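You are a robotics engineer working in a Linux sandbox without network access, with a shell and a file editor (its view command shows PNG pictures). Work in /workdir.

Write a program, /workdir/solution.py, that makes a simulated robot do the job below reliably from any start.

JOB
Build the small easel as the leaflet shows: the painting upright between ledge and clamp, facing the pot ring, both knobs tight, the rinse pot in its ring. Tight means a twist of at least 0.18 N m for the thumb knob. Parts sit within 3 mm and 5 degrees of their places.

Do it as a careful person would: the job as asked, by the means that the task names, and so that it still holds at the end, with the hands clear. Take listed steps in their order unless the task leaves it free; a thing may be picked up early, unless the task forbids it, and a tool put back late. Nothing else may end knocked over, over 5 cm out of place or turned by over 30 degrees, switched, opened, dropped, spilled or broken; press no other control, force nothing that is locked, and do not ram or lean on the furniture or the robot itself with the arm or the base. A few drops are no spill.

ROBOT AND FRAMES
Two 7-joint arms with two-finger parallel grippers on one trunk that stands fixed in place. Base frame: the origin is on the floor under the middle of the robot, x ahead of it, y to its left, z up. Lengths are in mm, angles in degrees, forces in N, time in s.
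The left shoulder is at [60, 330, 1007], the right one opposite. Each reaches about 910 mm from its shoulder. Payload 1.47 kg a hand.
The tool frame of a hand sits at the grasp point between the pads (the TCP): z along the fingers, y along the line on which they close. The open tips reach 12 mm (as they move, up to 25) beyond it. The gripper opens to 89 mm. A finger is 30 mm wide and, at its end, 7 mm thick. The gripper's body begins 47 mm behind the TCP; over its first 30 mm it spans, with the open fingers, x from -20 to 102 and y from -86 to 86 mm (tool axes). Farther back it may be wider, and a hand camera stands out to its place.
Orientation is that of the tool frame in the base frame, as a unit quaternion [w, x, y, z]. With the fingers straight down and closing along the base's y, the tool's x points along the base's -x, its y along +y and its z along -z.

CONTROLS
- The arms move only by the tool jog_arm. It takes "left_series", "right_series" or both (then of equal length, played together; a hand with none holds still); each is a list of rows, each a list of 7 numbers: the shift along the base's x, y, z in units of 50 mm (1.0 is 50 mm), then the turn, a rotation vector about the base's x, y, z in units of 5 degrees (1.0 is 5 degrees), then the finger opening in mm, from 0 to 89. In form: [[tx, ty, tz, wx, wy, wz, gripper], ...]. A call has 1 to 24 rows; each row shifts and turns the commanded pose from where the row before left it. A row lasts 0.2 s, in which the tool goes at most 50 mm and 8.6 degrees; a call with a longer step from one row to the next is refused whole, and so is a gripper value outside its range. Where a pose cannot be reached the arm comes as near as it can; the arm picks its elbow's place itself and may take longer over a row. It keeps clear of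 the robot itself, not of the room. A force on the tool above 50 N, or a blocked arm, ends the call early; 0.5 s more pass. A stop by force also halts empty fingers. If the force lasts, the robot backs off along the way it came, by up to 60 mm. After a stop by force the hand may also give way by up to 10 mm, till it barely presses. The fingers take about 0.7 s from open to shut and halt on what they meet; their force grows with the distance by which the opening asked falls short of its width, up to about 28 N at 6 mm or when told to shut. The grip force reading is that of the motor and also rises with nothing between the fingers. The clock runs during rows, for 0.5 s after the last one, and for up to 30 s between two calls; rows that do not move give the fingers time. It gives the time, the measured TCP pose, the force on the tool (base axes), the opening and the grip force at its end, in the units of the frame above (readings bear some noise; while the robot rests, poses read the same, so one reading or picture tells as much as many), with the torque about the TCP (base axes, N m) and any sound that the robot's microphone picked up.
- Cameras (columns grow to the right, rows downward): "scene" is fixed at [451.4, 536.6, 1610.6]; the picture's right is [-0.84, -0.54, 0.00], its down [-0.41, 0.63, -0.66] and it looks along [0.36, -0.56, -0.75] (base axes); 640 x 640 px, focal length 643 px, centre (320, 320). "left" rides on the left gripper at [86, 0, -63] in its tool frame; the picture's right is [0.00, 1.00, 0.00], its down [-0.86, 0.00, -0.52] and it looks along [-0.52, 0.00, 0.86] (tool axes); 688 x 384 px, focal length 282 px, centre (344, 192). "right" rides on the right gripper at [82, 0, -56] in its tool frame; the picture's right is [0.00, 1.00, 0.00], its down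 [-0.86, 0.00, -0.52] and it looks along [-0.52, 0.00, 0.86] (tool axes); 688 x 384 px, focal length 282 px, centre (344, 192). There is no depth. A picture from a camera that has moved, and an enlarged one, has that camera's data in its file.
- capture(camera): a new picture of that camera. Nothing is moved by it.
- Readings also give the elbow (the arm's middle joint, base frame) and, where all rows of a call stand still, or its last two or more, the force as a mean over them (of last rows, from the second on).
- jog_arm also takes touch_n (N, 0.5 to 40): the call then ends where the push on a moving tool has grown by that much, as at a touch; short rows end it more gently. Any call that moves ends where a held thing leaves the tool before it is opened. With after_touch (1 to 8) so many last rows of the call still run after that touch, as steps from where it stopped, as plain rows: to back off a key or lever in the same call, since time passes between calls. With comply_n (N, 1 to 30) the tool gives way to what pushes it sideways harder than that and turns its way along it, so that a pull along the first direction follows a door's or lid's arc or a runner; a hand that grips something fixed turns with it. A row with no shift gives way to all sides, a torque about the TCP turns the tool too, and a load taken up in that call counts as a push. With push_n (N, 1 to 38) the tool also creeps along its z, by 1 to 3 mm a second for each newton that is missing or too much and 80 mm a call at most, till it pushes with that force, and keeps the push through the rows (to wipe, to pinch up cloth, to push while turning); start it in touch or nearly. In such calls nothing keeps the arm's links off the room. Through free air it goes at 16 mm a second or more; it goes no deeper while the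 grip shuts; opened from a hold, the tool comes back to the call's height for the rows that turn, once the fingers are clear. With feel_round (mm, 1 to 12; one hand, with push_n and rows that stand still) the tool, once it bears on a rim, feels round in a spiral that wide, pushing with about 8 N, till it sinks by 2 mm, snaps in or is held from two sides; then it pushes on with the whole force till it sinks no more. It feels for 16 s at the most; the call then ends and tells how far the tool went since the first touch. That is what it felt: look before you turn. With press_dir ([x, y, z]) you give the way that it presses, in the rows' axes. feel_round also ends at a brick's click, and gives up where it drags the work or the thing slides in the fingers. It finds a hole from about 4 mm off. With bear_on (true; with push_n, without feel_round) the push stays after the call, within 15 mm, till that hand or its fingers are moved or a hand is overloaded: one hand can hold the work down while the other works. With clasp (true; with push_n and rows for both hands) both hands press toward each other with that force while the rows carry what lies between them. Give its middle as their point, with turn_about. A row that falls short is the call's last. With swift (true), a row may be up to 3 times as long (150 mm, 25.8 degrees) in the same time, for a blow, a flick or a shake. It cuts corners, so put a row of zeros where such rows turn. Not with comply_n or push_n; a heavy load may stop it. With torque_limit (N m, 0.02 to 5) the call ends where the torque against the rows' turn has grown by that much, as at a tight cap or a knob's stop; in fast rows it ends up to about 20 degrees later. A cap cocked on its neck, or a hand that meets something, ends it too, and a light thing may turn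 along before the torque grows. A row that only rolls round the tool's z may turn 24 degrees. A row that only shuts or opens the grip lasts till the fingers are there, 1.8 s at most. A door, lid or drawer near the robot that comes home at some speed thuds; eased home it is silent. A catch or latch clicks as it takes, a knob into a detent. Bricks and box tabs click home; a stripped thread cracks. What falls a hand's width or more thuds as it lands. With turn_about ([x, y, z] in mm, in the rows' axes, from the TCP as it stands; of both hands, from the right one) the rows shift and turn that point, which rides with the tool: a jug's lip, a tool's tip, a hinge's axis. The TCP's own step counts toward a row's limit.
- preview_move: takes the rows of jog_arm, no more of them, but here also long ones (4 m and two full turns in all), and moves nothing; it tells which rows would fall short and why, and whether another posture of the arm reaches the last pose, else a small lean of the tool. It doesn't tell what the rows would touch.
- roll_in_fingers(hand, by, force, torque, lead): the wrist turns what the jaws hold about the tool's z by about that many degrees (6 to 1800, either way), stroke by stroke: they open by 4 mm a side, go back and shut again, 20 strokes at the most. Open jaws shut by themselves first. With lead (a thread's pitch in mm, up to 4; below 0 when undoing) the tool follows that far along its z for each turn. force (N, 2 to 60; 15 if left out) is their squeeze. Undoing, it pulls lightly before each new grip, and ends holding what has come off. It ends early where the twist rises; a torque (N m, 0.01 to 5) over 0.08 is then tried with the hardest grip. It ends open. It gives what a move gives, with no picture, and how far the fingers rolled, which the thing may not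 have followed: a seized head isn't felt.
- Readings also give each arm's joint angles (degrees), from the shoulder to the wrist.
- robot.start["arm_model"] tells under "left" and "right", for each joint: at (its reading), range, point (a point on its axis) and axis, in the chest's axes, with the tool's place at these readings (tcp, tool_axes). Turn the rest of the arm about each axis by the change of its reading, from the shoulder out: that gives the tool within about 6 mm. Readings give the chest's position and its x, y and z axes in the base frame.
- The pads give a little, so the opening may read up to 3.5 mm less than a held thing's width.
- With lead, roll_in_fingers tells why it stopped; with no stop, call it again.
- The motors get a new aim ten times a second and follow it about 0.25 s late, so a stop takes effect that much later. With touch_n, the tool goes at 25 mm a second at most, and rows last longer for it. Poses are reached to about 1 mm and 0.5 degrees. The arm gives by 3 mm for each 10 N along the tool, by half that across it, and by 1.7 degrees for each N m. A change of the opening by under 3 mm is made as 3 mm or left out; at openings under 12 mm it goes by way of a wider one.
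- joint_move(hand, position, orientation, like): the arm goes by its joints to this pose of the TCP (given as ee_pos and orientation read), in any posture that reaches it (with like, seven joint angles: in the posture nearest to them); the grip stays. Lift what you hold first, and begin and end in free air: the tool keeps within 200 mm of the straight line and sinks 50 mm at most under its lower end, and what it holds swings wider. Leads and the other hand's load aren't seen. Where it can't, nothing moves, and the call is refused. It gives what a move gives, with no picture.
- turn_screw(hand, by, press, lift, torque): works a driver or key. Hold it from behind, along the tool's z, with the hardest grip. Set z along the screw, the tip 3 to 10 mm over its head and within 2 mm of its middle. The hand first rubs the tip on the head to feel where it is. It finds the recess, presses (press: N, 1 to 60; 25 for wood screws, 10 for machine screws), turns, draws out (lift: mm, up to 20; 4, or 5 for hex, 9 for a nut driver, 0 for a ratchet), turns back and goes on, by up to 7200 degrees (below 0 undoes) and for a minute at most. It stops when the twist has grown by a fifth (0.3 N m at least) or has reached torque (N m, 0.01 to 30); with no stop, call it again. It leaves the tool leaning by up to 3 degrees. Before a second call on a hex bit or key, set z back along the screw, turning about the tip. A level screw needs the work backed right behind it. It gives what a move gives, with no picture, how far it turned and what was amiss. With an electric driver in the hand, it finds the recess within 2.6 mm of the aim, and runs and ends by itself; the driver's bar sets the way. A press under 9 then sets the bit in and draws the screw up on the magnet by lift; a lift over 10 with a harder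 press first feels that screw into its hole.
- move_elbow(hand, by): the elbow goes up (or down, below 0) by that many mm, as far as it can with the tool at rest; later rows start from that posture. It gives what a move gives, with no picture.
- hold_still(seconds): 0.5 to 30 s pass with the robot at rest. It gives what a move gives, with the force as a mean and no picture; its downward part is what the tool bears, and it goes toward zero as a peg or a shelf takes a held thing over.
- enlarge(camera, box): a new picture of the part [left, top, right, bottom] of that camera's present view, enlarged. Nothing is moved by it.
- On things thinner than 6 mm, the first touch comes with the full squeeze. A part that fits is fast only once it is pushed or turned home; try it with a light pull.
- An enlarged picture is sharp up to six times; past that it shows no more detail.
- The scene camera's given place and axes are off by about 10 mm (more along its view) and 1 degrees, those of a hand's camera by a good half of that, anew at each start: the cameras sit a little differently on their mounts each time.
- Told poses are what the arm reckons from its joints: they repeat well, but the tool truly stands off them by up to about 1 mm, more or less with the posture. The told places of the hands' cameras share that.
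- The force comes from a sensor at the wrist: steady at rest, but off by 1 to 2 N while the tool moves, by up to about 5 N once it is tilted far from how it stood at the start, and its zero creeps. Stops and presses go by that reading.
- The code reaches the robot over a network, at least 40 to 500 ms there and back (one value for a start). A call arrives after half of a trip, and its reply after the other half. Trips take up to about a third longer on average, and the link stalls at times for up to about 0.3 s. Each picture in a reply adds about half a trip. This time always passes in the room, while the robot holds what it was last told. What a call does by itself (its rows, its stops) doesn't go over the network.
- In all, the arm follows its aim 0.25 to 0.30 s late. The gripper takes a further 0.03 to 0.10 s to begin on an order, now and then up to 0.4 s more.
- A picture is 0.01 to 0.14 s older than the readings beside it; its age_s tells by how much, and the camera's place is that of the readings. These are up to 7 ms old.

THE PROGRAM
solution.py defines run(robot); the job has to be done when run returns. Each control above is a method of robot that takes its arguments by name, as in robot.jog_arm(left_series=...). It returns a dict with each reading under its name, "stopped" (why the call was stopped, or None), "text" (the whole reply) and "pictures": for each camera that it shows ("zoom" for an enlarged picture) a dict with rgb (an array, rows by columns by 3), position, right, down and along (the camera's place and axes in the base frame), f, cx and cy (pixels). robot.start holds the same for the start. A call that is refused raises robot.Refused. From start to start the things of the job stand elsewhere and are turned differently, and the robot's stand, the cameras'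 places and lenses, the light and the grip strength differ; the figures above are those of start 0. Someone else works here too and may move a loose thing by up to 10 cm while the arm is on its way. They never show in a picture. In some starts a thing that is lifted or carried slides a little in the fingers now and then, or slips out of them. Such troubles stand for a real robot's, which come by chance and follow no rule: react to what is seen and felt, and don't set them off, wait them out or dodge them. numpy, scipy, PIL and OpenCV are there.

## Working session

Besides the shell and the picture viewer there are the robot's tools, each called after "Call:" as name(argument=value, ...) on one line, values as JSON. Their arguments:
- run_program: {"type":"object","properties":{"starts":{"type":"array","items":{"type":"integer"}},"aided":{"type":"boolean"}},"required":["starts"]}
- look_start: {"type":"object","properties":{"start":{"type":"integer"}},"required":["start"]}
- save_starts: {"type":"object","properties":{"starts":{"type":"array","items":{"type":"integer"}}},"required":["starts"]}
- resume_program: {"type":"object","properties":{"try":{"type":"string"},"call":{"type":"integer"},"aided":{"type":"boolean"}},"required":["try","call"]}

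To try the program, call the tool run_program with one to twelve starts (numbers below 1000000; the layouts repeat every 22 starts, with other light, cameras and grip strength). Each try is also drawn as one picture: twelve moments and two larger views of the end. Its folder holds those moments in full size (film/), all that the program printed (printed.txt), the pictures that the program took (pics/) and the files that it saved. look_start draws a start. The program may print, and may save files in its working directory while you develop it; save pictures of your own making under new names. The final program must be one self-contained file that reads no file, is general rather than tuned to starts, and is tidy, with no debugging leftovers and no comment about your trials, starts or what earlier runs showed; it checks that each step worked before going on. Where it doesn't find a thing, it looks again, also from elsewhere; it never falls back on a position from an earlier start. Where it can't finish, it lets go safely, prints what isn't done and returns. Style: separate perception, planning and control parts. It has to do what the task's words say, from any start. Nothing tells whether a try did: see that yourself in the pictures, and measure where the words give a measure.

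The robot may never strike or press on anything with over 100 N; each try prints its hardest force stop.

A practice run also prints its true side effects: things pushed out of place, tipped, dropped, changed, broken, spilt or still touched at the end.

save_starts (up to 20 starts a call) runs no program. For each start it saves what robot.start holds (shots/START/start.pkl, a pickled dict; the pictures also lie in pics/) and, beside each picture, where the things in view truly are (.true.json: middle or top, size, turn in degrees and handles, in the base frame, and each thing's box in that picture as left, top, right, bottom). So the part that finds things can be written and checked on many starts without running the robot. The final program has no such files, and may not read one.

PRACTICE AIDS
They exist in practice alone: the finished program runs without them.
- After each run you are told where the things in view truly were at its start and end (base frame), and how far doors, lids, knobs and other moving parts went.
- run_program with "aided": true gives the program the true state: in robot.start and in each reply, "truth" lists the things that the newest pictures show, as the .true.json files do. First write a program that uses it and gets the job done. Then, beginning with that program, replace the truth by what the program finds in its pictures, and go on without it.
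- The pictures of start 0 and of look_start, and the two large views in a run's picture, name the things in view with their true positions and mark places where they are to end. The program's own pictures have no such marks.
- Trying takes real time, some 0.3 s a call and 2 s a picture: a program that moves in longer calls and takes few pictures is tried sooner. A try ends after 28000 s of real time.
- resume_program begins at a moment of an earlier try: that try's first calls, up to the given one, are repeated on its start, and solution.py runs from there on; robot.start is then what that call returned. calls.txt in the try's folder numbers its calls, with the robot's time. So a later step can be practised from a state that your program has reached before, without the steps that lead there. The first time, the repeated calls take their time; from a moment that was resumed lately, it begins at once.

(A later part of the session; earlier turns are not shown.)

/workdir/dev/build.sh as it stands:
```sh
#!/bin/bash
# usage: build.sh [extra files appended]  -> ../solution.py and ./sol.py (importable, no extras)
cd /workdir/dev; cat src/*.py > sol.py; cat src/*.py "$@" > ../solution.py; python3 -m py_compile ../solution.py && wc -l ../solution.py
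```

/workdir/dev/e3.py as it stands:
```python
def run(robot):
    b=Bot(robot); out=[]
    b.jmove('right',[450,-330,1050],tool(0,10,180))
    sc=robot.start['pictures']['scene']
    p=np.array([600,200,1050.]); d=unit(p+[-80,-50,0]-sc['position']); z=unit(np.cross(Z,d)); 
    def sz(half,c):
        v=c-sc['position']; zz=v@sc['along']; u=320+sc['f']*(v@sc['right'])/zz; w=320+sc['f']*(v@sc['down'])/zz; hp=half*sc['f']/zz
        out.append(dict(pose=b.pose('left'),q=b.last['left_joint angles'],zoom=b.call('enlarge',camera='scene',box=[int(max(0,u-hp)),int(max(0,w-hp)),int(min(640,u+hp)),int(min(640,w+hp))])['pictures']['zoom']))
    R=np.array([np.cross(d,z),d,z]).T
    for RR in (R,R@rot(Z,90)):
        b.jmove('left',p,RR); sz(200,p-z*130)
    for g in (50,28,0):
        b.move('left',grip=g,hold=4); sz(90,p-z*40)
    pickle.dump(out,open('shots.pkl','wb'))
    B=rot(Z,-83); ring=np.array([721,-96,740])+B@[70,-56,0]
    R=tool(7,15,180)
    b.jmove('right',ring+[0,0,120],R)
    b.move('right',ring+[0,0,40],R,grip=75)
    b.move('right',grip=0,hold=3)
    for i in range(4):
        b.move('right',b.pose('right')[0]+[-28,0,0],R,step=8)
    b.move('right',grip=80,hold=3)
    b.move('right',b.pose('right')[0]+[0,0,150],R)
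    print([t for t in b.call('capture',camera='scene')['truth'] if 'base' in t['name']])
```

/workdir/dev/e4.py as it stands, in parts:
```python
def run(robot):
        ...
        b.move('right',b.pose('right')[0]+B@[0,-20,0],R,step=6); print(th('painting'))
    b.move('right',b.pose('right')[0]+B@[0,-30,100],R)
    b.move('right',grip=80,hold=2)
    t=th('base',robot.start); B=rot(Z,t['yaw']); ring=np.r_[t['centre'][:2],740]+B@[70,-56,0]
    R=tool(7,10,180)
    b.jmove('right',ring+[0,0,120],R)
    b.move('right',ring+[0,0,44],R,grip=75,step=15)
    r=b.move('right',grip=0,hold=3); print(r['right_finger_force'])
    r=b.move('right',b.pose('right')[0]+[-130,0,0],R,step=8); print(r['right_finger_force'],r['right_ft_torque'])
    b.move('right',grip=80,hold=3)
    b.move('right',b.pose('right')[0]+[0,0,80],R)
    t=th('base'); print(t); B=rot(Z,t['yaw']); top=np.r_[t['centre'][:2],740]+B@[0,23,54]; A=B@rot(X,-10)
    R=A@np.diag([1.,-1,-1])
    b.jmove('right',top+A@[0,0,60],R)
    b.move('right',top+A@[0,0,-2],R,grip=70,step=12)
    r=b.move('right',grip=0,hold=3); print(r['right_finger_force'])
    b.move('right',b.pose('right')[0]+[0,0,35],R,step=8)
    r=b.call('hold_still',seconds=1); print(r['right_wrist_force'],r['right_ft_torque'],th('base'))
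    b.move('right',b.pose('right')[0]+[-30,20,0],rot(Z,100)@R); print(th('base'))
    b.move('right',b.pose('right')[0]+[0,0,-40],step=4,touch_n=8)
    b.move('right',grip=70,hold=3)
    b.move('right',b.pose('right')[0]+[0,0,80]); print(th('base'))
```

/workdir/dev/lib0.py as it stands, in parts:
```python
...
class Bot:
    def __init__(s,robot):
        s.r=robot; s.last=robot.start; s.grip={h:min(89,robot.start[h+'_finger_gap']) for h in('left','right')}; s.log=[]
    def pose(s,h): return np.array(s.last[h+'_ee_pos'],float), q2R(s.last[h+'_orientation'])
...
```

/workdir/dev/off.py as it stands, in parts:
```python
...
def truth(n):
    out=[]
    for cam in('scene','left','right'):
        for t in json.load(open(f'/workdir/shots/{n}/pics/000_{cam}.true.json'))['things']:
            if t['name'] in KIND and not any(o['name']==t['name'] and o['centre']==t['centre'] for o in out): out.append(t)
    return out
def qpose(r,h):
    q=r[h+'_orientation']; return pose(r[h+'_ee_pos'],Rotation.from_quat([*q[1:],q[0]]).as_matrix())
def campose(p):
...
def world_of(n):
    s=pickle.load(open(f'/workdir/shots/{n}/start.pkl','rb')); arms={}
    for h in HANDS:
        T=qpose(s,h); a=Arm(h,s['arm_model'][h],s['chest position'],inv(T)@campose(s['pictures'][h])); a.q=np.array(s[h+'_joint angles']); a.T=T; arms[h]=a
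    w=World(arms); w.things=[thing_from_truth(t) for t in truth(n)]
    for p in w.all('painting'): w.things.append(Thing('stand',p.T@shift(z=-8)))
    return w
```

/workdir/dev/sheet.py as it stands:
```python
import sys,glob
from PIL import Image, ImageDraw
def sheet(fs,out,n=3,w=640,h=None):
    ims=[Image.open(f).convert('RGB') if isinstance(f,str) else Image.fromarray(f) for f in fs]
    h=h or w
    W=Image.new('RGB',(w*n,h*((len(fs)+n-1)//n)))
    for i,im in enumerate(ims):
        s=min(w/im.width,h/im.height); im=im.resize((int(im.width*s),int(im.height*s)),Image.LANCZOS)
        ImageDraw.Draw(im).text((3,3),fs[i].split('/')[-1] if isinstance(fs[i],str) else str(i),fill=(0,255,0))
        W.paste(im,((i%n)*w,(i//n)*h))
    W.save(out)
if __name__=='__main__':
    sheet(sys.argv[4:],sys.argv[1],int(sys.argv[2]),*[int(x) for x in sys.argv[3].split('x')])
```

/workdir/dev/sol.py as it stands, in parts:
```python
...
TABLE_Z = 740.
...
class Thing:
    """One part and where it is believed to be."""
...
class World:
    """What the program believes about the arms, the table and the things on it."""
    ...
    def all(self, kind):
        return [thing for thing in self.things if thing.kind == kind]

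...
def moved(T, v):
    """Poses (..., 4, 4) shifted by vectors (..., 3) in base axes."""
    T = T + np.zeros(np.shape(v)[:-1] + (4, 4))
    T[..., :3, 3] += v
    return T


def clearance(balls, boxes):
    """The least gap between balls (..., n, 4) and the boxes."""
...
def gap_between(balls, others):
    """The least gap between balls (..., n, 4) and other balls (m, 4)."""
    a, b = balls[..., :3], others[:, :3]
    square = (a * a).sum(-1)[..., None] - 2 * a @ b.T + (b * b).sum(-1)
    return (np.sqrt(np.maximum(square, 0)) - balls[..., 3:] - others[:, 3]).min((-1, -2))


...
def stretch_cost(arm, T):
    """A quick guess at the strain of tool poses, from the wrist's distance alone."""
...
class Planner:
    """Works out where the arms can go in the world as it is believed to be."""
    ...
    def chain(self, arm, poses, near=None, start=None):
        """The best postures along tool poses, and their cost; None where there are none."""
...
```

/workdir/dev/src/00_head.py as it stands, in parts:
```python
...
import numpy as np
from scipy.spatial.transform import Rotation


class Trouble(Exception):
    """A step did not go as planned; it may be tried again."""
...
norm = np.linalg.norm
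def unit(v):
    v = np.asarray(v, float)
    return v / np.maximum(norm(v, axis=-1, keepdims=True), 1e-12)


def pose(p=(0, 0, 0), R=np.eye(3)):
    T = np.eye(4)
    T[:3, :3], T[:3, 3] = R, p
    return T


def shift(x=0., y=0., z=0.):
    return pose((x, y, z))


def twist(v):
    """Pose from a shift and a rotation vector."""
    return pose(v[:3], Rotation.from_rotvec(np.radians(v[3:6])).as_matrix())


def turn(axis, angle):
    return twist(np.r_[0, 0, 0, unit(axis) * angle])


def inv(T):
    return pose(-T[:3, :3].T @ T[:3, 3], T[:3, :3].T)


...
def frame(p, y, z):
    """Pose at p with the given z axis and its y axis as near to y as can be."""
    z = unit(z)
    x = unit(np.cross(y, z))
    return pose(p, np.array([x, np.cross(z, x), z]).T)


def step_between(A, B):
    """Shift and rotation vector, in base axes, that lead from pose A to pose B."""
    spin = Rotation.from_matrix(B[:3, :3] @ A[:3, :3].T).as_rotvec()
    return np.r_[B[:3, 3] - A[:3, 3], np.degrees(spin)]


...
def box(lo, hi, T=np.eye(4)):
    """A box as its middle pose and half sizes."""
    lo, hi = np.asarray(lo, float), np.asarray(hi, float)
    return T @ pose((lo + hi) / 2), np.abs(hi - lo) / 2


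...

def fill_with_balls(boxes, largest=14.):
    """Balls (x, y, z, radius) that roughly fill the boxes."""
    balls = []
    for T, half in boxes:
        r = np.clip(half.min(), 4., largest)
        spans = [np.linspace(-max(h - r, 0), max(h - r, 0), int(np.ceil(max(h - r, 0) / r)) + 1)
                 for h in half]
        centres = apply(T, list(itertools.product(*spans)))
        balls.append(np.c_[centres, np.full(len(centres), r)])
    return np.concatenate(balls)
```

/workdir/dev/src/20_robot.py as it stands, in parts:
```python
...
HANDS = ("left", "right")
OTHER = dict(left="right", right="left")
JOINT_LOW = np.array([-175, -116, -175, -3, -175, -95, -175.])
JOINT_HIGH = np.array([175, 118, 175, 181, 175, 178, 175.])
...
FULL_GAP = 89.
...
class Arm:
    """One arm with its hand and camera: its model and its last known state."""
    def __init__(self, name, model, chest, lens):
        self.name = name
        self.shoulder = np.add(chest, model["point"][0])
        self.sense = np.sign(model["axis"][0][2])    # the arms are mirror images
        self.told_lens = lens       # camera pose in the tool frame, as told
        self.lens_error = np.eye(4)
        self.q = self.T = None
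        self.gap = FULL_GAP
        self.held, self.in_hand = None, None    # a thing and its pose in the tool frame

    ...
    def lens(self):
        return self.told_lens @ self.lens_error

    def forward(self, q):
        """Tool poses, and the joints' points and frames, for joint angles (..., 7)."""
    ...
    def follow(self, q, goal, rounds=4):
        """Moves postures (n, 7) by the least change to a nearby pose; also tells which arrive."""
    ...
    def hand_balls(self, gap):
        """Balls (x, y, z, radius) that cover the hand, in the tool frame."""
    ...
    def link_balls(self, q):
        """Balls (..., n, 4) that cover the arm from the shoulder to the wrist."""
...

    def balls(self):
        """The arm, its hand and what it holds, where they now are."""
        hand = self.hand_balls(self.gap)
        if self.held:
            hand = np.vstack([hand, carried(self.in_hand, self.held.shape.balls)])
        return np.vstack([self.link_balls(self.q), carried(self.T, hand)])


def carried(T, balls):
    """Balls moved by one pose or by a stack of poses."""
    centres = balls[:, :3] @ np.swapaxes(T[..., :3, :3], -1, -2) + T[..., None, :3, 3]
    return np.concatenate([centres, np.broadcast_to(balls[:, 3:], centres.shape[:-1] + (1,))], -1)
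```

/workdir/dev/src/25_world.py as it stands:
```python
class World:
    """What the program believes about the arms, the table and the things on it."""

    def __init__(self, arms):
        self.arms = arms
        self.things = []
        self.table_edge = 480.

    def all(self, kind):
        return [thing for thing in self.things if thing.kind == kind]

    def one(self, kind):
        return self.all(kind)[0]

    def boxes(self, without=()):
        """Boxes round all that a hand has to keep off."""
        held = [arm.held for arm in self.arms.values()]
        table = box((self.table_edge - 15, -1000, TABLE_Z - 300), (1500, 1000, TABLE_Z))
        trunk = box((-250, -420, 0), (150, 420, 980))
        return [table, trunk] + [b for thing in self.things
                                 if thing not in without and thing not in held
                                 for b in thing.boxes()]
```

```bash
cd /workdir/dev; python3 - <<'E'
import re
s=open('src/00_head.py').read()
s=s.replace("from scipy.spatial.transform import Rotation\n","from scipy.sparse.csgraph import dijkstra\nfrom scipy.spatial.transform import Rotation\n")
s=s.replace('''def fill_with_balls(''','''def hidden(points, eye, boxes, balls=()):
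    """Which of the points (n, 3) have a box or a ball between themselves and the eye."""
    rays = eye - points
    covered = np.zeros(len(points), bool)
    if len(boxes):
        R = np.concatenate([T[:3, :3] for T, _ in boxes], axis=1)
        start = points @ R - np.concatenate([T[:3, 3] @ T[:3, :3] for T, _ in boxes])
        half, pace = np.concatenate([half for _, half in boxes]) - .4, rays @ R + 1e-9
        ends = np.array([(-half - start) / pace, (half - start) / pace])
        ends = ends.reshape(2, len(points), len(boxes), 3)
        enters, leaves = ends.min(0).max(-1), ends.max(0).min(-1)
        covered |= (np.maximum(enters, 0) < np.minimum(leaves, 1)).any(1)
    if len(balls):
        to_ball, away = balls[:, :3] - eye, -unit(rays)
        along = away @ to_ball.T
        covered |= (((to_ball ** 2).sum(1) - along ** 2 < balls[:, 3] ** 2) & (along > 0)
                    & (along < norm(rays, axis=1)[:, None])).any(1)
    return covered


def fill_with_balls(''')
open('src/00_head.py','w').write(s)
E
cat > src/45_ways.py <<'E'

    def room(self, arm, q):
        """The least gap that an arm and its load have in the postures q (n, 7)."""
        hand = carried(arm.forward(q)[0], arm.load_balls())
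        balls = np.concatenate([arm.link_balls(q)[:, 3:], hand], 1)
        other = self.world.arms[OTHER[arm.name]].balls()
        return np.minimum(clearance(balls, self.world.boxes()),
                          gap_between(balls[:, balls[0, :, 3] > 7], other[other[:, 3] > 7]) - 15)

    def via_postures(self, arm, ends, extra):
        """Postures to pass through: above and behind both ends, and some chosen by chance."""
        found = []
        for q in ends:
            T = arm.forward(q)[0]
            inward = unit((arm.shoulder - T[:3, 3]) * [1, 1, 0])
            for v in (Z, Z + inward, inward + Z / 3, -T[:3, 2]):
                at = np.array([q])
                for distance in (40, 80, 130, 190, 260):
                    at, arrived = arm.follow(at, moved(T, unit(v) * distance))
                    if not arrived[0]:
                        break
                    found.append(at[0])
        mix = self.chance.uniform(0, 1, (extra, 1)) + self.chance.normal(0, .25, (extra, 7))
        found += list(ends[0] + (ends[1] - ends[0]) * mix + self.chance.normal(0, 16, (extra, 7))
                      + [0, -8, 0, 0, 0, 0, 0])
        q = np.array(found)
        q = q[((q > JOINT_LOW + 5) & (q < JOINT_HIGH - 5)).all(1) & (q[:, 5] < 118)
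              & (q[:, 3] > 32) & (q[:, 3] < 150)]
        return q[self.room(arm, q) > 15]

    def leg_cost(self, arm, a, b, margin):
        """What a straight move in the joints costs beyond its length; infinite if it is not free."""
        t = np.linspace(0, 1, int(np.abs(b - a).max() / 1.5) + 3)[:, None]
        q = a + (b - a) * t
        T = arm.forward(q)[0]
        p, room = T[:, :3, 3], self.room(arm, q)
        wanted = np.minimum(margin, np.minimum(room[0] - 2 + .15 * norm(p - p[0], axis=1),
                                               room[-1] - 2 + .15 * norm(p - p[-1], axis=1)))
        if ((room < wanted).any() or p[:, 2].min() < min(p[0, 2], p[-1, 2]) - 40
                or norm(p - p[0] - (p[-1] - p[0]) * t, axis=1).max() > 180):
            return np.inf
        cost = 2 * max(0, 30 - np.percentile(room, 30))
        if arm.held:    # should it slip, it is to land on the table, and from no great height
            load = (T @ arm.in_hand @ np.r_[arm.held.shape.middle, 1])[:, :3]
            cost += 2 * max(0, self.world.table_edge + 35 - load[:, 0].min())
            cost += .3 * max(0, load[:, 2].max() - max(load[0, 2], load[-1, 2]))
        return cost

    def way(self, arm, goal):
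        """Postures that lead from where the arm is to the goal by free straight moves."""
        for extra, margin in ((40, 22), (120, 18), (260, 12)):
            q = np.vstack([arm.q, goal, self.via_postures(arm, [arm.q, goal], extra)])
            weights = 45 + norm((q[:, None] - q) * [1, 1, .8, .8, .5, .5, .3], axis=-1)
            checked = np.eye(len(q), dtype=bool)
            while checked.sum() < 900:
                before = dijkstra(np.where(np.isfinite(weights), weights, 0), indices=0,
                                  return_predecessors=True)[1]
                if before[1] < 0:
                    break
                nodes = [1]
                while nodes[0]:
                    nodes.insert(0, before[nodes[0]])
                legs = [(i, j) for i, j in zip(nodes, nodes[1:]) if not checked[i, j]]
                if not legs:
                    return q[nodes[1:]]
                for i, j in legs:
                    weights[i, j] = weights[j, i] = weights[i, j] + self.leg_cost(arm, q[i], q[j], margin)
                    checked[i, j] = checked[j, i] = True
        raise Trouble(f"no free way for the {arm.name} arm")

    def aiming(self, arm, target, toward, distance, roll=0., dip=20.):
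        """The tool pose whose camera sees the target from that side, `dip` off the tool's axis."""
        z = -unit(toward)
        up = Z if abs(z[2]) < .97 else unit((target - arm.shoulder) * [1, 1, 0])
        R = (frame((0, 0, 0), np.cross(z, up), z) @ turn(Z, roll) @ turn(Y, dip))[:3, :3]
        return pose(target - z * distance - R @ arm.lens[:3, 3], R)

    def posture_at(self, arm, T, room=25.):
        """A posture for the tool pose T that is clear of everything, with its cost; or None."""
        if not np.isfinite(stretch_cost(arm, T)):
            return None
        found = self.chain(arm, [T], near=arm.q)
        return (found[0][0], found[1]) if found and self.room(arm, found[0])[0] > room else None
E
python3 - <<'E'
s=open('/workdir/dev/src/20_robot.py').read()
a=s.index("    def balls(self):"); b=s.index("def carried")
s=s[:a]+'''    def load_balls(self):
        """The hand and what it holds, in the tool frame."""
        hand = self.hand_balls(self.gap)
        return np.vstack([hand, carried(self.in_hand, self.held.shape.balls)]) if self.held else hand

    def balls(self):
        """The arm, its hand and what it holds, where they now are."""
        return np.vstack([self.link_balls(self.q), carried(self.T, self.load_balls())])


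'''+s[b:]
s=s.replace("        self.q = self.T = None\n","        self.q = self.T = self.force = None\n")
open('/workdir/dev/src/20_robot.py','w').write(s)
E
cat > src/50_control.py <<'E'


# ======================================================================================
# Control
# ======================================================================================
def tool_pose(reply, hand):
    w, x, y, z = reply[hand + "_orientation"]
    return pose(reply[hand + "_ee_pos"], Rotation.from_quat([x, y, z, w]).as_matrix())


def camera_pose(picture):
    u, _, vt = np.linalg.svd(np.array([picture["right"], picture["down"], picture["along"]]).T)
    return pose(picture["position"], u @ vt)


class Control:
    """Sends orders to the robot and keeps the world's arms up to date."""

    def __init__(self, robot):
        self.robot, start = robot, robot.start
        self.world = World({
            hand: Arm(hand, start["arm_model"][hand], start["chest position"],
                      inv(tool_pose(start, hand)) @ camera_pose(start["pictures"][hand]))
            for hand in HANDS})
        self.planner = Planner(self.world)
        self.asked_gap = dict.fromkeys(HANDS, FULL_GAP)
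        self.note(start)

    def note(self, reply):
        for hand, arm in self.world.arms.items():
            if hand + "_ee_pos" in reply:
                arm.T, arm.q = tool_pose(reply, hand), np.array(reply[hand + "_joint angles"])
                arm.gap = float(np.clip(reply[hand + "_finger_gap"], 0, FULL_GAP))
                arm.force = np.array(reply[hand + "_wrist_force"])
                if arm.held:
                    arm.held.T = arm.T @ arm.in_hand

    def call(self, name, **arguments):
        try:
            reply = getattr(self.robot, name)(**arguments)
        except self.robot.Refused as refusal:
            raise Trouble(f"{name} refused: {refusal}") from None
        self.note(reply)
        return reply

    def go(self, arm, goal):
        """Moves an arm through free air to a posture."""
        if np.abs(goal - arm.q).max() > 1:
            for q in self.planner.way(arm, goal):
                self.swing(arm, q)

    def swing(self, arm, q):
        T = arm.forward(q)[0]
        x, y, z, w = Rotation.from_matrix(T[:3, :3]).as_quat()
        reply = self.call("joint_move", hand=arm.name, position=T[:3, 3].tolist(),
                          orientation=[w, x, y, z], like=q.tolist())
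        if reply["stopped"]:
            raise Trouble(f"the {arm.name} arm was stopped: {reply['stopped']}")

    def rows(self, arm, rows, **options):
        """Plays rows of (shift, turn, opening); tells why they were cut short, if they were."""
        for k in range(0, len(rows), 24):
            series = (np.array(rows[k:k + 24]) / [50, 50, 50, 5, 5, 5, 1]).tolist()
            reply = self.call("jog_arm", **{arm.name + "_series": series}, **options)
            if reply["stopped"]:
                return reply["stopped"]
        return None

    def glide(self, arm, *poses, pace=20., gap=None, **options):
        """Moves the tool along straight lines through the poses, `pace` mm to a row."""
        if gap is not None:
            self.asked_gap[arm.name] = float(np.clip(gap, 0, FULL_GAP))
        rows = []
        for A, B in zip((arm.T,) + poses, poses):
            step = step_between(A, B)
            n = int(max(norm(step[:3]) / pace, norm(step[3:]) / min(pace / 2, 7))) + 1
            rows += [np.r_[step / n, self.asked_gap[arm.name]]] * n
        return self.rows(arm, rows, **options)

    def grip(self, arm, gap):
        self.asked_gap[arm.name] = float(np.clip(gap, 0, FULL_GAP))
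        self.rows(arm, [np.r_[np.zeros(6), self.asked_gap[arm.name]]])
E
cat > s1.py <<'E'


import pickle
def run(robot):
    c=Control(robot); w=c.world; P=c.planner; shots=[]
    w.things.append(Thing('base',shift(700,-100,TABLE_Z)))
    class K:  # keep-out while nothing is known
        def boxes(s): return [box((480,-600,740),(1100,600,800)),box((780,-600,740),(1100,600,900)),box((830,-100,740),(1200,600,1020))]
    w.things.append(K())
    def snap(cam,r=None):
        r=r or c.call('capture',camera=cam)
        shots.append(dict(cam=cam,pic=r['pictures'][cam],truth=r.get('truth'),q={h:a.q for h,a in w.arms.items()},T={h:a.T for h,a in w.arms.items()},gap={h:a.gap for h,a in w.arms.items()}))
    for cam in('scene','left','right'): snap(cam,robot.start)
    L,R=w.arms['left'],w.arms['right']
    c.asked_gap=dict(left=0.,right=0.)
    c.call('jog_arm',left_series=[[0]*7]*2,right_series=[[0]*7]*2)
    def look(arm,target,toward,d,roll=0,dip=20,pic=True):
        T=P.aiming(arm,np.array(target,float),np.array(toward,float),d,roll,dip); f=P.posture_at(arm,T)
        if not f: print('no posture',arm.name,target,toward); return
        try: c.go(arm,f[0])
        except Trouble as e: print(e); return
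        print(arm.name,arm.q.round(),round(f[1],1),np.round(step_between(T,arm.T),1))
        if pic: snap(arm.name)
    def rest(arm): look(arm,[620,np.sign(arm.shoulder[1])*330,800],[-1,np.sign(arm.shoulder[1])*.7,1.1],380,pic=False)
    base=[690,-100,760]
    rest(R)
    look(L,base,[-.5,0,1],290,roll=0); look(L,base,[-.2,.8,1],290,roll=40)
    look(L,[690,200,740],[-.15,0,1],360,dip=24)
    rest(L)
    look(R,base,[-.5,0,1],290,roll=0); look(R,base,[-.2,-.8,1],290,roll=-40)
    look(R,[740,-380,740],[-.3,0,1],400,dip=24)
    snap('scene')
    pickle.dump(dict(shots=shots,start={k:v for k,v in robot.start.items() if k!='pictures'}),open('survey.pkl','wb'))
    if abs(robot.start['left_ee_pos'][0]-454.4)<.2:
        T=moved(R.T,[-20,10,-30])
        for i in range(5): c.glide(R,T); print(np.round(step_between(T,R.T),2))
        for i in range(2): c.rows(R,[[0]*7]); print(np.round(step_between(T,R.T),2))
        for d in(1,1,.5,.5,-1,-1,2): T0=R.T; c.rows(R,[[d,0,0,0,0,0,0]]); print(d,np.round(step_between(T0,R.T),2))
        print(c.call('hold_still',seconds=1)['text'][:300]); print(np.round(step_between(T0,R.T),2))
E
./build.sh s1.py
cat > fake.py <<'E'
# kinematic stand-in for the robot, for offline checks of plans
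from off import *
class Fake:
    class Refused(Exception): pass
    def __init__(s,n):
        s.start=pickle.load(open(f'/workdir/shots/{n}/start.pkl','rb')); s.w=world_of(n); s.t=0; s.n=0
        s.gap={h:89. for h in HANDS}; s.start['truth']=truth(n); s.width={h:0 for h in HANDS}
    def reply(s,**k):
        r=dict(stopped=None,text='',time=s.t,pictures=s.start['pictures'],truth=s.start['truth']); s.n+=1
        for h,a in s.w.arms.items():
            T=a.forward(a.q)[0]; x,y,z,w=Rotation.from_matrix(T[:3,:3]).as_quat()
            r.update({h+'_ee_pos':T[:3,3],h+'_orientation':[w,x,y,z],h+'_joint angles':a.q.copy(),h+'_finger_gap':max(s.gap[h],s.width[h]),h+'_wrist_force':[0,0,0],h+'_ft_torque':[0,0,0]})
        r.update(k); return r
    def joint_move(s,hand,position,orientation,like):
        a=s.w.arms[hand]; s.t+=1.2+np.abs(a.q-like).max()/70; a.q=np.array(like); return s.reply()
    def jog_arm(s,left_series=None,right_series=None,**k):
        for h,rows in(('left',left_series),('right',right_series)):
            a=s.w.arms[h]
            for r in rows or []:
                T=a.forward(a.q)[0]; G=pose(T[:3,3]+np.array(r[:3])*50,twist(np.r_[0,0,0,np.array(r[3:6])*5])[:3,:3]@T[:3,:3])
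                q,ok=a.follow(a.q[None],G); a.q=q[0]; s.gap[h]=r[6]; s.t+=max(.2,norm(r[:3])*2 if 'touch_n' in k else 0)
                if not ok[0]: print('jog falls short',h,a.q)
        s.t+=.6; return s.reply()
    def capture(s,camera): return s.reply()
    def hold_still(s,seconds): s.t+=seconds; return s.reply()
E
cat > t1.py <<'E'
from fake import *
exec(open('s1.py').read().replace("pickle.dump(","(lambda *a:0)(").replace("open('survey.pkl','wb')","0"),sol.__dict__)
for n in(1,3):
    f=Fake(n); t0=time.time(); sol.run(f); print(f.t,f.n,time.time()-t0)
E
python3 t1.py
```

```text
951 ../solution.py
right [ -71.   20.    8.  137. -108.  -71.   25.] 0.9 [-0.  0.  0. -0.  0. -0.]
left [ 57.  24. -10. 107. -64.  33. 100.] 0.3 [ 0.  0.  0. -0. -0.  0.]
left [ -10.   47.   26.   81.   46.   57. -140.] 1.3 [-0.  0.  0.  0.  0.  0.]
left [ 14.  -4.  -2. 130.  -6.  22.   5.] 0.4 [ 0.  0.  0. -0. -0. -0.]
left [ -73.   21.   10.  136. -108.  -70.   25.] 0.6 [ 0. -0.  0. -0.  0.  0.]
right [ 68.  18. -24. 124. 101. -26. -63.] 1.2 [ 0.  0.  0.  0. -0.  0.]
right [ -25.   48.   21.   77.   41.   75. -148.] 0.4 [ 0.  0.  0. -0. -0.  0.]
right [-18.  -9.  14. 136.  21.  13. -22.] 0.4 [ 0.  0.  0. -0. -0.  0.]
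31.697876248258517 19 0.523413896560669
right [ -73.   21.   10.  137. -108.  -70.   25.] 0.9 [ 0. -0.  0. -0.  0. -0.]
left [ 56.  48.   5.  70. 121. -52. -88.] 0.8 [ 0.  0. -0.  0. -0. -0.]
left [  -5.   45.   18.   81.   52.   60. -142.] 0.4 [ 0. -0.  0. -0. -0. -0.]
left [ 11.  -4.   2. 130.  -5.  22.   5.] 0.5 [0. 0. 0. 0. 0. 0.]
left [ -74.   21.   11.  137. -109.  -70.   25.] 0.6 [ 0. -0.  0. -0. -0.  0.]
right [-71. -27.  93. 140. -43.  -5.  78.] 1.4 [-0. -0. -0.  0.  0. -0.]
right [ -34.   51.   35.   77.   30.   71. -142.] 1.2 [ 0.  0. -0.  0.  0. -0.]
right [-18.  -9.  14. 136.  21.  13. -23.] 0.4 [-0. -0. -0.  0.  0. -0.]
30.842516004563013 19 0.429929256439209
```

```bash
cd /workdir/dev; sed -i 's/\[620,np.sign(arm.shoulder\[1\])\*330,800\],\[-1,np.sign(arm.shoulder\[1\])\*.7,1.1\],380,pic=False/[650,np.sign(arm.shoulder[1])*330,760],[-.35,np.sign(arm.shoulder[1])*.3,1],380,dip=10,pic=False/' s1.py; python3 - <<'E'
s=open('/workdir/dev/src/25_world.py').read()
s=s.replace('''        return [table, trunk] + [b for thing in self.things
                                 if thing not in without and thing not in held
                                 for b in thing.boxes()]''','''        bounds = [box((-250, side * 730, 0), (1500, side * 1000, 2000)) for side in (-1, 1)]
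        return [table, trunk] + bounds + [b for thing in self.things
                                          if thing not in without and thing not in held
                                          for b in thing.boxes()]''')
open('/workdir/dev/src/25_world.py','w').write(s)
E
./build.sh s1.py; python3 t1.py | head -9
```

```text
952 ../solution.py
right [  7. -15. -33. 131.  32.  51. -85.] 0.3 [-0. -0. -0.  0.  0. -0.]
left [ 57.  24. -10. 107. -64.  33. 100.] 0.3 [ 0.  0.  0. -0. -0.  0.]
left [ -10.   47.   26.   81.   46.   57. -140.] 1.3 [-0.  0.  0.  0.  0.  0.]
left [ 14.  -4.  -2. 130.  -6.  22.   5.] 0.4 [ 0.  0.  0. -0. -0. -0.]
left [-18. -12. -10. 131.  38.  54. -90.] 0.3 [-0.  0.  0.  0. -0. -0.]
right [ 52.  16.  -6. 125.  96. -30. -60.] 0.4 [-0.  0. -0.  0. -0. -0.]
right [ -25.   48.   21.   77.   41.   75. -148.] 0.4 [ 0.  0.  0. -0. -0.  0.]
right [-18.  -9.  14. 136.  21.  13. -22.] 0.4 [ 0.  0.  0. -0. -0.  0.]
25.526776416588355 17 0.40639805793762207
```

Call:
run_program(starts=[0,1,2,3], aided=true)

```text
start 0: the program ran to its end; ended at 52 s after 33 calls; force stops 0; side effects: none; picture: runs/008_start0/film.png
truly, at the start (base frame, mm): easel base middle [721.0, -96.0, 769.0], turned -83.0 degrees; easel mast middle [709.0, 83.0, 748.0], turned -94.0 degrees; spacer block middle [592.0, 213.0, 753.0], turned -94.0 degrees; easel mast middle [659.0, -267.0, 748.0], turned -91.0 degrees; spacer block middle [527.0, 209.0, 753.0], turned -88.0 degrees; canvas ledge middle [670.0, 155.0, 750.0], turned 0.0 degrees; balloon painting middle [929.0, -385.0, 813.0], turned -110.0 degrees; canvas clamp middle [645.0, -334.0, 750.0], turned 5.0 degrees; head rail middle [700.0, -462.0, 747.0], turned 2.0 degrees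; rinse pot middle [741.0, 288.0, 765.0], turned -65.0 degrees; thumb knob middle [716.0, 224.0, 749.0], turned -81.0 degrees; thumb knob middle [645.0, 235.0, 749.0], turned -103.0 degrees
truly, at the end (base frame, mm): easel base middle [721.0, -96.0, 769.0], turned -83.0 degrees; easel mast middle [709.0, 83.0, 748.0], turned -94.0 degrees; spacer block middle [592.0, 213.0, 753.0], turned -94.0 degrees; easel mast middle [659.0, -267.0, 748.0], turned -91.0 degrees; spacer block middle [527.0, 209.0, 753.0], turned -88.0 degrees; canvas ledge middle [670.0, 155.0, 750.0], turned 0.0 degrees; balloon painting middle [929.0, -385.0, 813.0], turned -110.0 degrees; canvas clamp middle [645.0, -334.0, 750.0], turned 5.0 degrees; head rail middle [700.0, -462.0, 747.0], turned 2.0 degrees; rinse pot middle [741.0, 288.0, 765.0], turned -65.0 degrees; thumb knob middle [716.0, 224.0, 749.0], turned -81.0 degrees; thumb knob middle [645.0, 235.0, 749.0], turned -103.0 degrees; canvas stand middle [929.0, -385.0, 760.0], turned -110.0 degrees
right [  2. -14. -29. 131.  32.  52. -85.] 0.3 [ 0.1 -0.3 -0.2  0.2  0.2 -0.2]
left [ 50.  48.  16.  71. 113. -55. -84.] 0.7 [-0.1 -0.9 -0.3  0.1 -0.1 -0.2]
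left [  -4.   45.   18.   81.   52.   60. -143.] 0.4 [-0.3 -0.2  0.6 -0.1 -0.1 -0.2]
left [ 10.  -4.   3. 130.  -4.  22.   4.] 0.5 [ 0.2  0.6  0.5 -0.1 -0.1 -0.1]
left [-19. -12.  -9. 131.  38.  54. -90.] 0.3 [-0.5  0.6  0.6 -0.   0.  -0. ]
right [ 41.  15.   6. 124.  96. -34. -62.] 0.4 [-0.3  0.6 -0.   0.  -0.1  0. ]
right [ -26.   47.   21.   77.   41.   76. -148.] 0.4 [-0.6 -0.2  0.2 -0.  -0.1 -0.2]
right [-19. -10.  15. 135.  21.  15. -23.] 0.4 [ 0.1 -0.3  0.5 -0.1 -0.   0.2]
[-0.6   0.2  -0.8   0.11  0.    0.04]
[0.3  0.6  0.3  0.11 0.11 0.04]
[ 0.1  -0.9   0.3   0.11  0.11  0.04]
[ 0.2   0.3  -0.7  -0.31 -0.15 -0.48]
[0.3  0.3  0.3  0.11 0.11 0.04]
[0.3  0.2  0.3  0.11 0.11 0.04]
[0.3  0.2  0.3  0.11 0.11 0.04]
1 [0. 0. 0. 0. 0. 0.]
1 [ 1.6 -0.4 -0.2  0.   0.   0. ]
0.5 [0.7 0.5 0.2 0.  0.  0. ]
0.5 [ 0.   0.1 -0.1  0.   0.   0. ]
-1 [-1.1 -0.4  0.   0.   0.   0. ]
-1 [-1.2   0.3   0.   -0.04 -0.    0.11]
2 [ 2.4   0.1   0.    0.04  0.   -0.11]
time: 52.1
left_ee_pos: [501.8, 455.9, 1003.5]
left_orientation: [0.104, 0.896, -0.33, 0.279]
left_wrist_force: [1.7, -1.1, 0.5]
left_mean force: [1.6, -1.13, 0.6]
left_ft_torque: [0.15, 0.22, -0.03]
left_finger_gap: 0.0
left_finger_force: 19.6
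left_joint angles: [-19.0, -12.2, -9.3, 131.0, 38.4, 54
[ 2.2   0.2   0.    0.04  0.   -0.11]

start 1: the program ran to its end; ended at 30 s after 17 calls; force stops 0; side effects: none; picture: runs/008_start1/film.png
truly, at the start (base frame, mm): easel base middle [655.0, -98.0, 769.0], turned -89.0 degrees; easel mast middle [685.0, 58.0, 748.0], turned -92.0 degrees; spacer block middle [596.0, 206.0, 753.0], turned -72.0 degrees; easel mast middle [748.0, -259.0, 748.0], turned -88.0 degrees; spacer block middle [651.0, 308.0, 753.0], turned -78.0 degrees; canvas ledge middle [756.0, 143.0, 750.0], turned 9.0 degrees; balloon painting middle [818.0, -434.0, 813.0], turned -100.0 degrees; canvas clamp middle [663.0, -362.0, 750.0], turned 9.0 degrees; head rail middle [662.0, -456.0, 747.0], turned -18.0 degrees; rinse pot middle [731.0, 254.0, 765.0], turned -86.0 degrees; thumb knob middle [568.0, 134.0, 749.0], turned -87.0 degrees; thumb knob middle [797.0, 255.0, 749.0], turned -56.0 degrees
truly, at the end (base frame, mm): easel base middle [655.0, -98.0, 769.0], turned -89.0 degrees; easel mast middle [685.0, 58.0, 748.0], turned -92.0 degrees; spacer block middle [596.0, 206.0, 753.0], turned -72.0 degrees; easel mast middle [748.0, -259.0, 748.0], turned -88.0 degrees; spacer block middle [651.0, 308.0, 753.0], turned -78.0 degrees; canvas ledge middle [756.0, 143.0, 750.0], turned 9.0 degrees; balloon painting middle [818.0, -434.0, 813.0], turned -100.0 degrees; canvas clamp middle [663.0, -362.0, 750.0], turned 9.0 degrees; head rail middle [662.0, -456.0, 747.0], turned -18.0 degrees; rinse pot middle [731.0, 254.0, 765.0], turned -86.0 degrees; thumb knob middle [568.0, 134.0, 749.0], turned -87.0 degrees; thumb knob middle [797.0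, 255.0, 749.0], turned -56.0 degrees; canvas stand middle [818.0, -434.0, 760.0], turned -100.0 degrees
right [  6. -14. -33. 131.  32.  51. -85.] 0.3 [ 0.2 -0.8 -0.2  0.1  0.  -0.1]
left [ 55.  24.  -8. 107. -65.  33. 100.] 0.3 [-0.2 -0.5  0.3 -0.1  0.  -0. ]
left [ -11.   47.   27.   81.   45.   57. -140.] 1.3 [ 0.2  0.   0.1 -0.1 -0.1 -0. ]
left [  9.  -4.   3. 130.  -5.  22.   4.] 0.4 [ 0.2  0.   0.4 -0.1 -0.1  0.1]
left [-17. -12. -11. 131.  38.  54. -90.] 0.3 [-0.1  0.1  0.4 -0.1  0.2  0.2]
right [ 52.  16.  -6. 125.  95. -30. -59.] 0.4 [-0.2  0.8 -0.3 -0.  -0.1  0.1]
right [ -26.   48.   21.   77.   41.   75. -148.] 0.4 [ 0.2 -0.1  0.3  0.2 -0.1 -0.1]
right [-20.  -9.  15. 136.  22.  13. -24.] 0.4 [-0.3  0.4 -0.3 -0.1 -0.2  0.2]

start 2: the program ran to its end; ended at 29 s after 18 calls; force stops 0; side effects: none; picture: runs/008_start2/film.png
truly, at the start (base frame, mm): easel base middle [684.0, -106.0, 769.0], turned -78.0 degrees; easel mast middle [684.0, 71.0, 748.0], turned -98.0 degrees; spacer block middle [527.0, 168.0, 753.0], turned -111.0 degrees; easel mast middle [770.0, -277.0, 748.0], turned -90.0 degrees; spacer block middle [571.0, 307.0, 753.0], turned -101.0 degrees; canvas ledge middle [699.0, 148.0, 750.0], turned -3.0 degrees; balloon painting middle [837.0, -478.0, 813.0], turned -125.0 degrees; canvas clamp middle [638.0, -347.0, 750.0], turned 11.0 degrees; head rail middle [638.0, -471.0, 747.0], turned -21.0 degrees; rinse pot middle [762.0, 235.0, 765.0], turned -117.0 degrees; thumb knob middle [650.0, 217.0, 749.0], turned -93.0 degrees; thumb knob middle [654.0, 306.0, 749.0], turned -55.0 degrees
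truly, at the end (base frame, mm): easel base middle [684.0, -106.0, 769.0], turned -78.0 degrees; easel mast middle [684.0, 71.0, 748.0], turned -98.0 degrees; spacer block middle [527.0, 168.0, 753.0], turned -111.0 degrees; easel mast middle [770.0, -277.0, 748.0], turned -90.0 degrees; spacer block middle [571.0, 307.0, 753.0], turned -101.0 degrees; canvas ledge middle [699.0, 148.0, 750.0], turned -3.0 degrees; balloon painting middle [837.0, -478.0, 813.0], turned -125.0 degrees; canvas clamp middle [638.0, -347.0, 750.0], turned 11.0 degrees; head rail middle [638.0, -471.0, 747.0], turned -21.0 degrees; rinse pot middle [762.0, 235.0, 765.0], turned -117.0 degrees; thumb knob middle [650.0, 217.0, 749.0], turned -93.0 degrees; thumb knob middle [654.0, 306.0, 749.0], turned -55.0 degrees; canvas stand middle [837.0, -478.0, 760.0], turned -125.0 degrees
right [ -5. -13. -22. 131.  35.  53. -88.] 0.3 [ 0.1 -0.2 -0.5  0.2  0.2 -0. ]
left [ 51.  47.  14.  71. 114. -54. -84.] 0.7 [-0.1 -0.7  0.6 -0.1  0.  -0.3]
left [  -4.   45.   17.   81.   53.   60. -143.] 0.4 [ 0.2 -0.4  1.1 -0.2 -0.2  0.2]
left [ 10.  -4.   3. 130.  -5.  21.   5.] 0.5 [ 0.1  0.5  0.4 -0.2 -0.1  0.1]
left [-17. -12. -11. 131.  38.  54. -90.] 0.3 [-0.3  0.3 -0.5  0.2  0.   0. ]
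right [ 51.  16.  -5. 125.  96. -30. -60.] 0.4 [ 0.5  0.2  0.4  0.2 -0.1  0.2]
right [ -26.   48.   22.   77.   40.   75. -147.] 0.4 [-0.5 -0.2 -0.2 -0.1  0.2 -0.1]
right [-20.  -9.  15. 136.  22.  13. -24.] 0.4 [ 0.3 -0.3 -0.2  0.2 -0.2  0.2]

start 3: the program ran to its end; ended at 36 s after 18 calls; force stops 0; side effects: none; picture: runs/008_start3/film.png
truly, at the start (base frame, mm): easel base middle [672.0, -122.0, 769.0], turned -85.0 degrees; easel mast middle [633.0, 58.0, 748.0], turned -90.0 degrees; spacer block middle [511.0, 206.0, 753.0], turned -95.0 degrees; easel mast middle [744.0, -275.0, 748.0], turned -90.0 degrees; spacer block middle [572.0, 252.0, 753.0], turned -92.0 degrees; canvas ledge middle [661.0, 152.0, 750.0], turned -5.0 degrees; balloon painting middle [817.0, -425.0, 813.0], turned -102.0 degrees; canvas clamp middle [598.0, -364.0, 750.0], turned 4.0 degrees; head rail middle [654.0, -464.0, 747.0], turned -29.0 degrees; rinse pot middle [739.0, 277.0, 765.0], turned -63.0 degrees; thumb knob middle [653.0, 234.0, 749.0], turned -99.0 degrees; thumb knob middle [672.0, 298.0, 749.0], turned -75.0 degrees
truly, at the end (base frame, mm): easel base middle [721.0, -91.0, 769.0], turned -87.0 degrees; easel mast middle [633.0, 58.0, 748.0], turned -90.0 degrees; spacer block middle [511.0, 206.0, 753.0], turned -95.0 degrees; easel mast middle [744.0, -275.0, 748.0], turned -90.0 degrees; spacer block middle [572.0, 252.0, 753.0], turned -92.0 degrees; canvas ledge middle [661.0, 152.0, 750.0], turned -5.0 degrees; balloon painting middle [817.0, -425.0, 813.0], turned -102.0 degrees; canvas clamp middle [598.0, -364.0, 750.0], turned 4.0 degrees; head rail middle [654.0, -464.0, 747.0], turned -29.0 degrees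; rinse pot middle [739.0, 277.0, 765.0], turned -63.0 degrees; thumb knob middle [653.0, 234.0, 749.0], turned -99.0 degrees; thumb knob middle [672.0, 298.0, 749.0], turned -75.0 degrees; canvas stand middle [817.0, -425.0, 760.0], turned -102.0 degrees
right [ -4. -13. -23. 131.  35.  52. -88.] 0.3 [ 0.4 -0.2 -0.4  0.1  0.2  0. ]
left [ 55.  47.   7.  70. 120. -52. -87.] 0.8 [-0.6 -0.8  0.7 -0.2 -0.1 -0.1]
left [  -4.   45.   18.   81.   52.   60. -142.] 0.4 [ 0.7 -0.1  0.2  0.1 -0.1  0.1]
left [ 11.  -4.   2. 130.  -6.  22.   6.] 0.5 [ 0.2  0.4  0.4  0.1 -0.1  0.3]
left [-19. -12.  -9. 131.  38.  54. -90.] 0.3 [ 0.5  0.5  0.5 -0.1  0.2  0.2]
right [ 53.  16.  -7. 125.  96. -30. -60.] 0.4 [-0.3  0.2  0.5  0.   0.   0. ]
right [ -26.   48.   22.   77.   40.   75. -147.] 0.4 [ 0.2  0.3 -0.5  0.  -0.2 -0. ]
right [-20.  -9.  15. 136.  22.  13. -23.] 0.4 [-0.5  0.7 -0.3  0.1 -0.  -0.1]
```

```bash
ls /workdir/runs
```

```text
002_start0
003_start3
004_start0
005_start0
006_start0
007_start0
007_start16
007_start18
008_start0
008_start1
008_start2
008_start3
```

```bash
cd /workdir
ls runs/008_start1 runs/008_start1/pics | head -50; python3 dev/sheet.py pics/a.png 3 688x384 $(ls runs/008_start1/pics/*_left.png runs/008_start1/pics/*_right.png) $(ls runs/008_start2/pics/*_left.png | tail -2) $(ls runs/008_start2/pics/*_right.png | tail -2)
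```

```text
runs/008_start1:
calls.txt
film
film.png
pics
printed.txt
solution.py
survey.pkl

runs/008_start1/pics:
000_left.json
000_left.png
000_right.json
000_right.png
000_scene.json
000_scene.png
005_left.json
005_left.png
009_left.json
009_left.png
011_left.json
011_left.png
015_right.json
015_right.png
018_right.json
018_right.png
020_right.json
020_right.png
021_scene.json
021_scene.png
```

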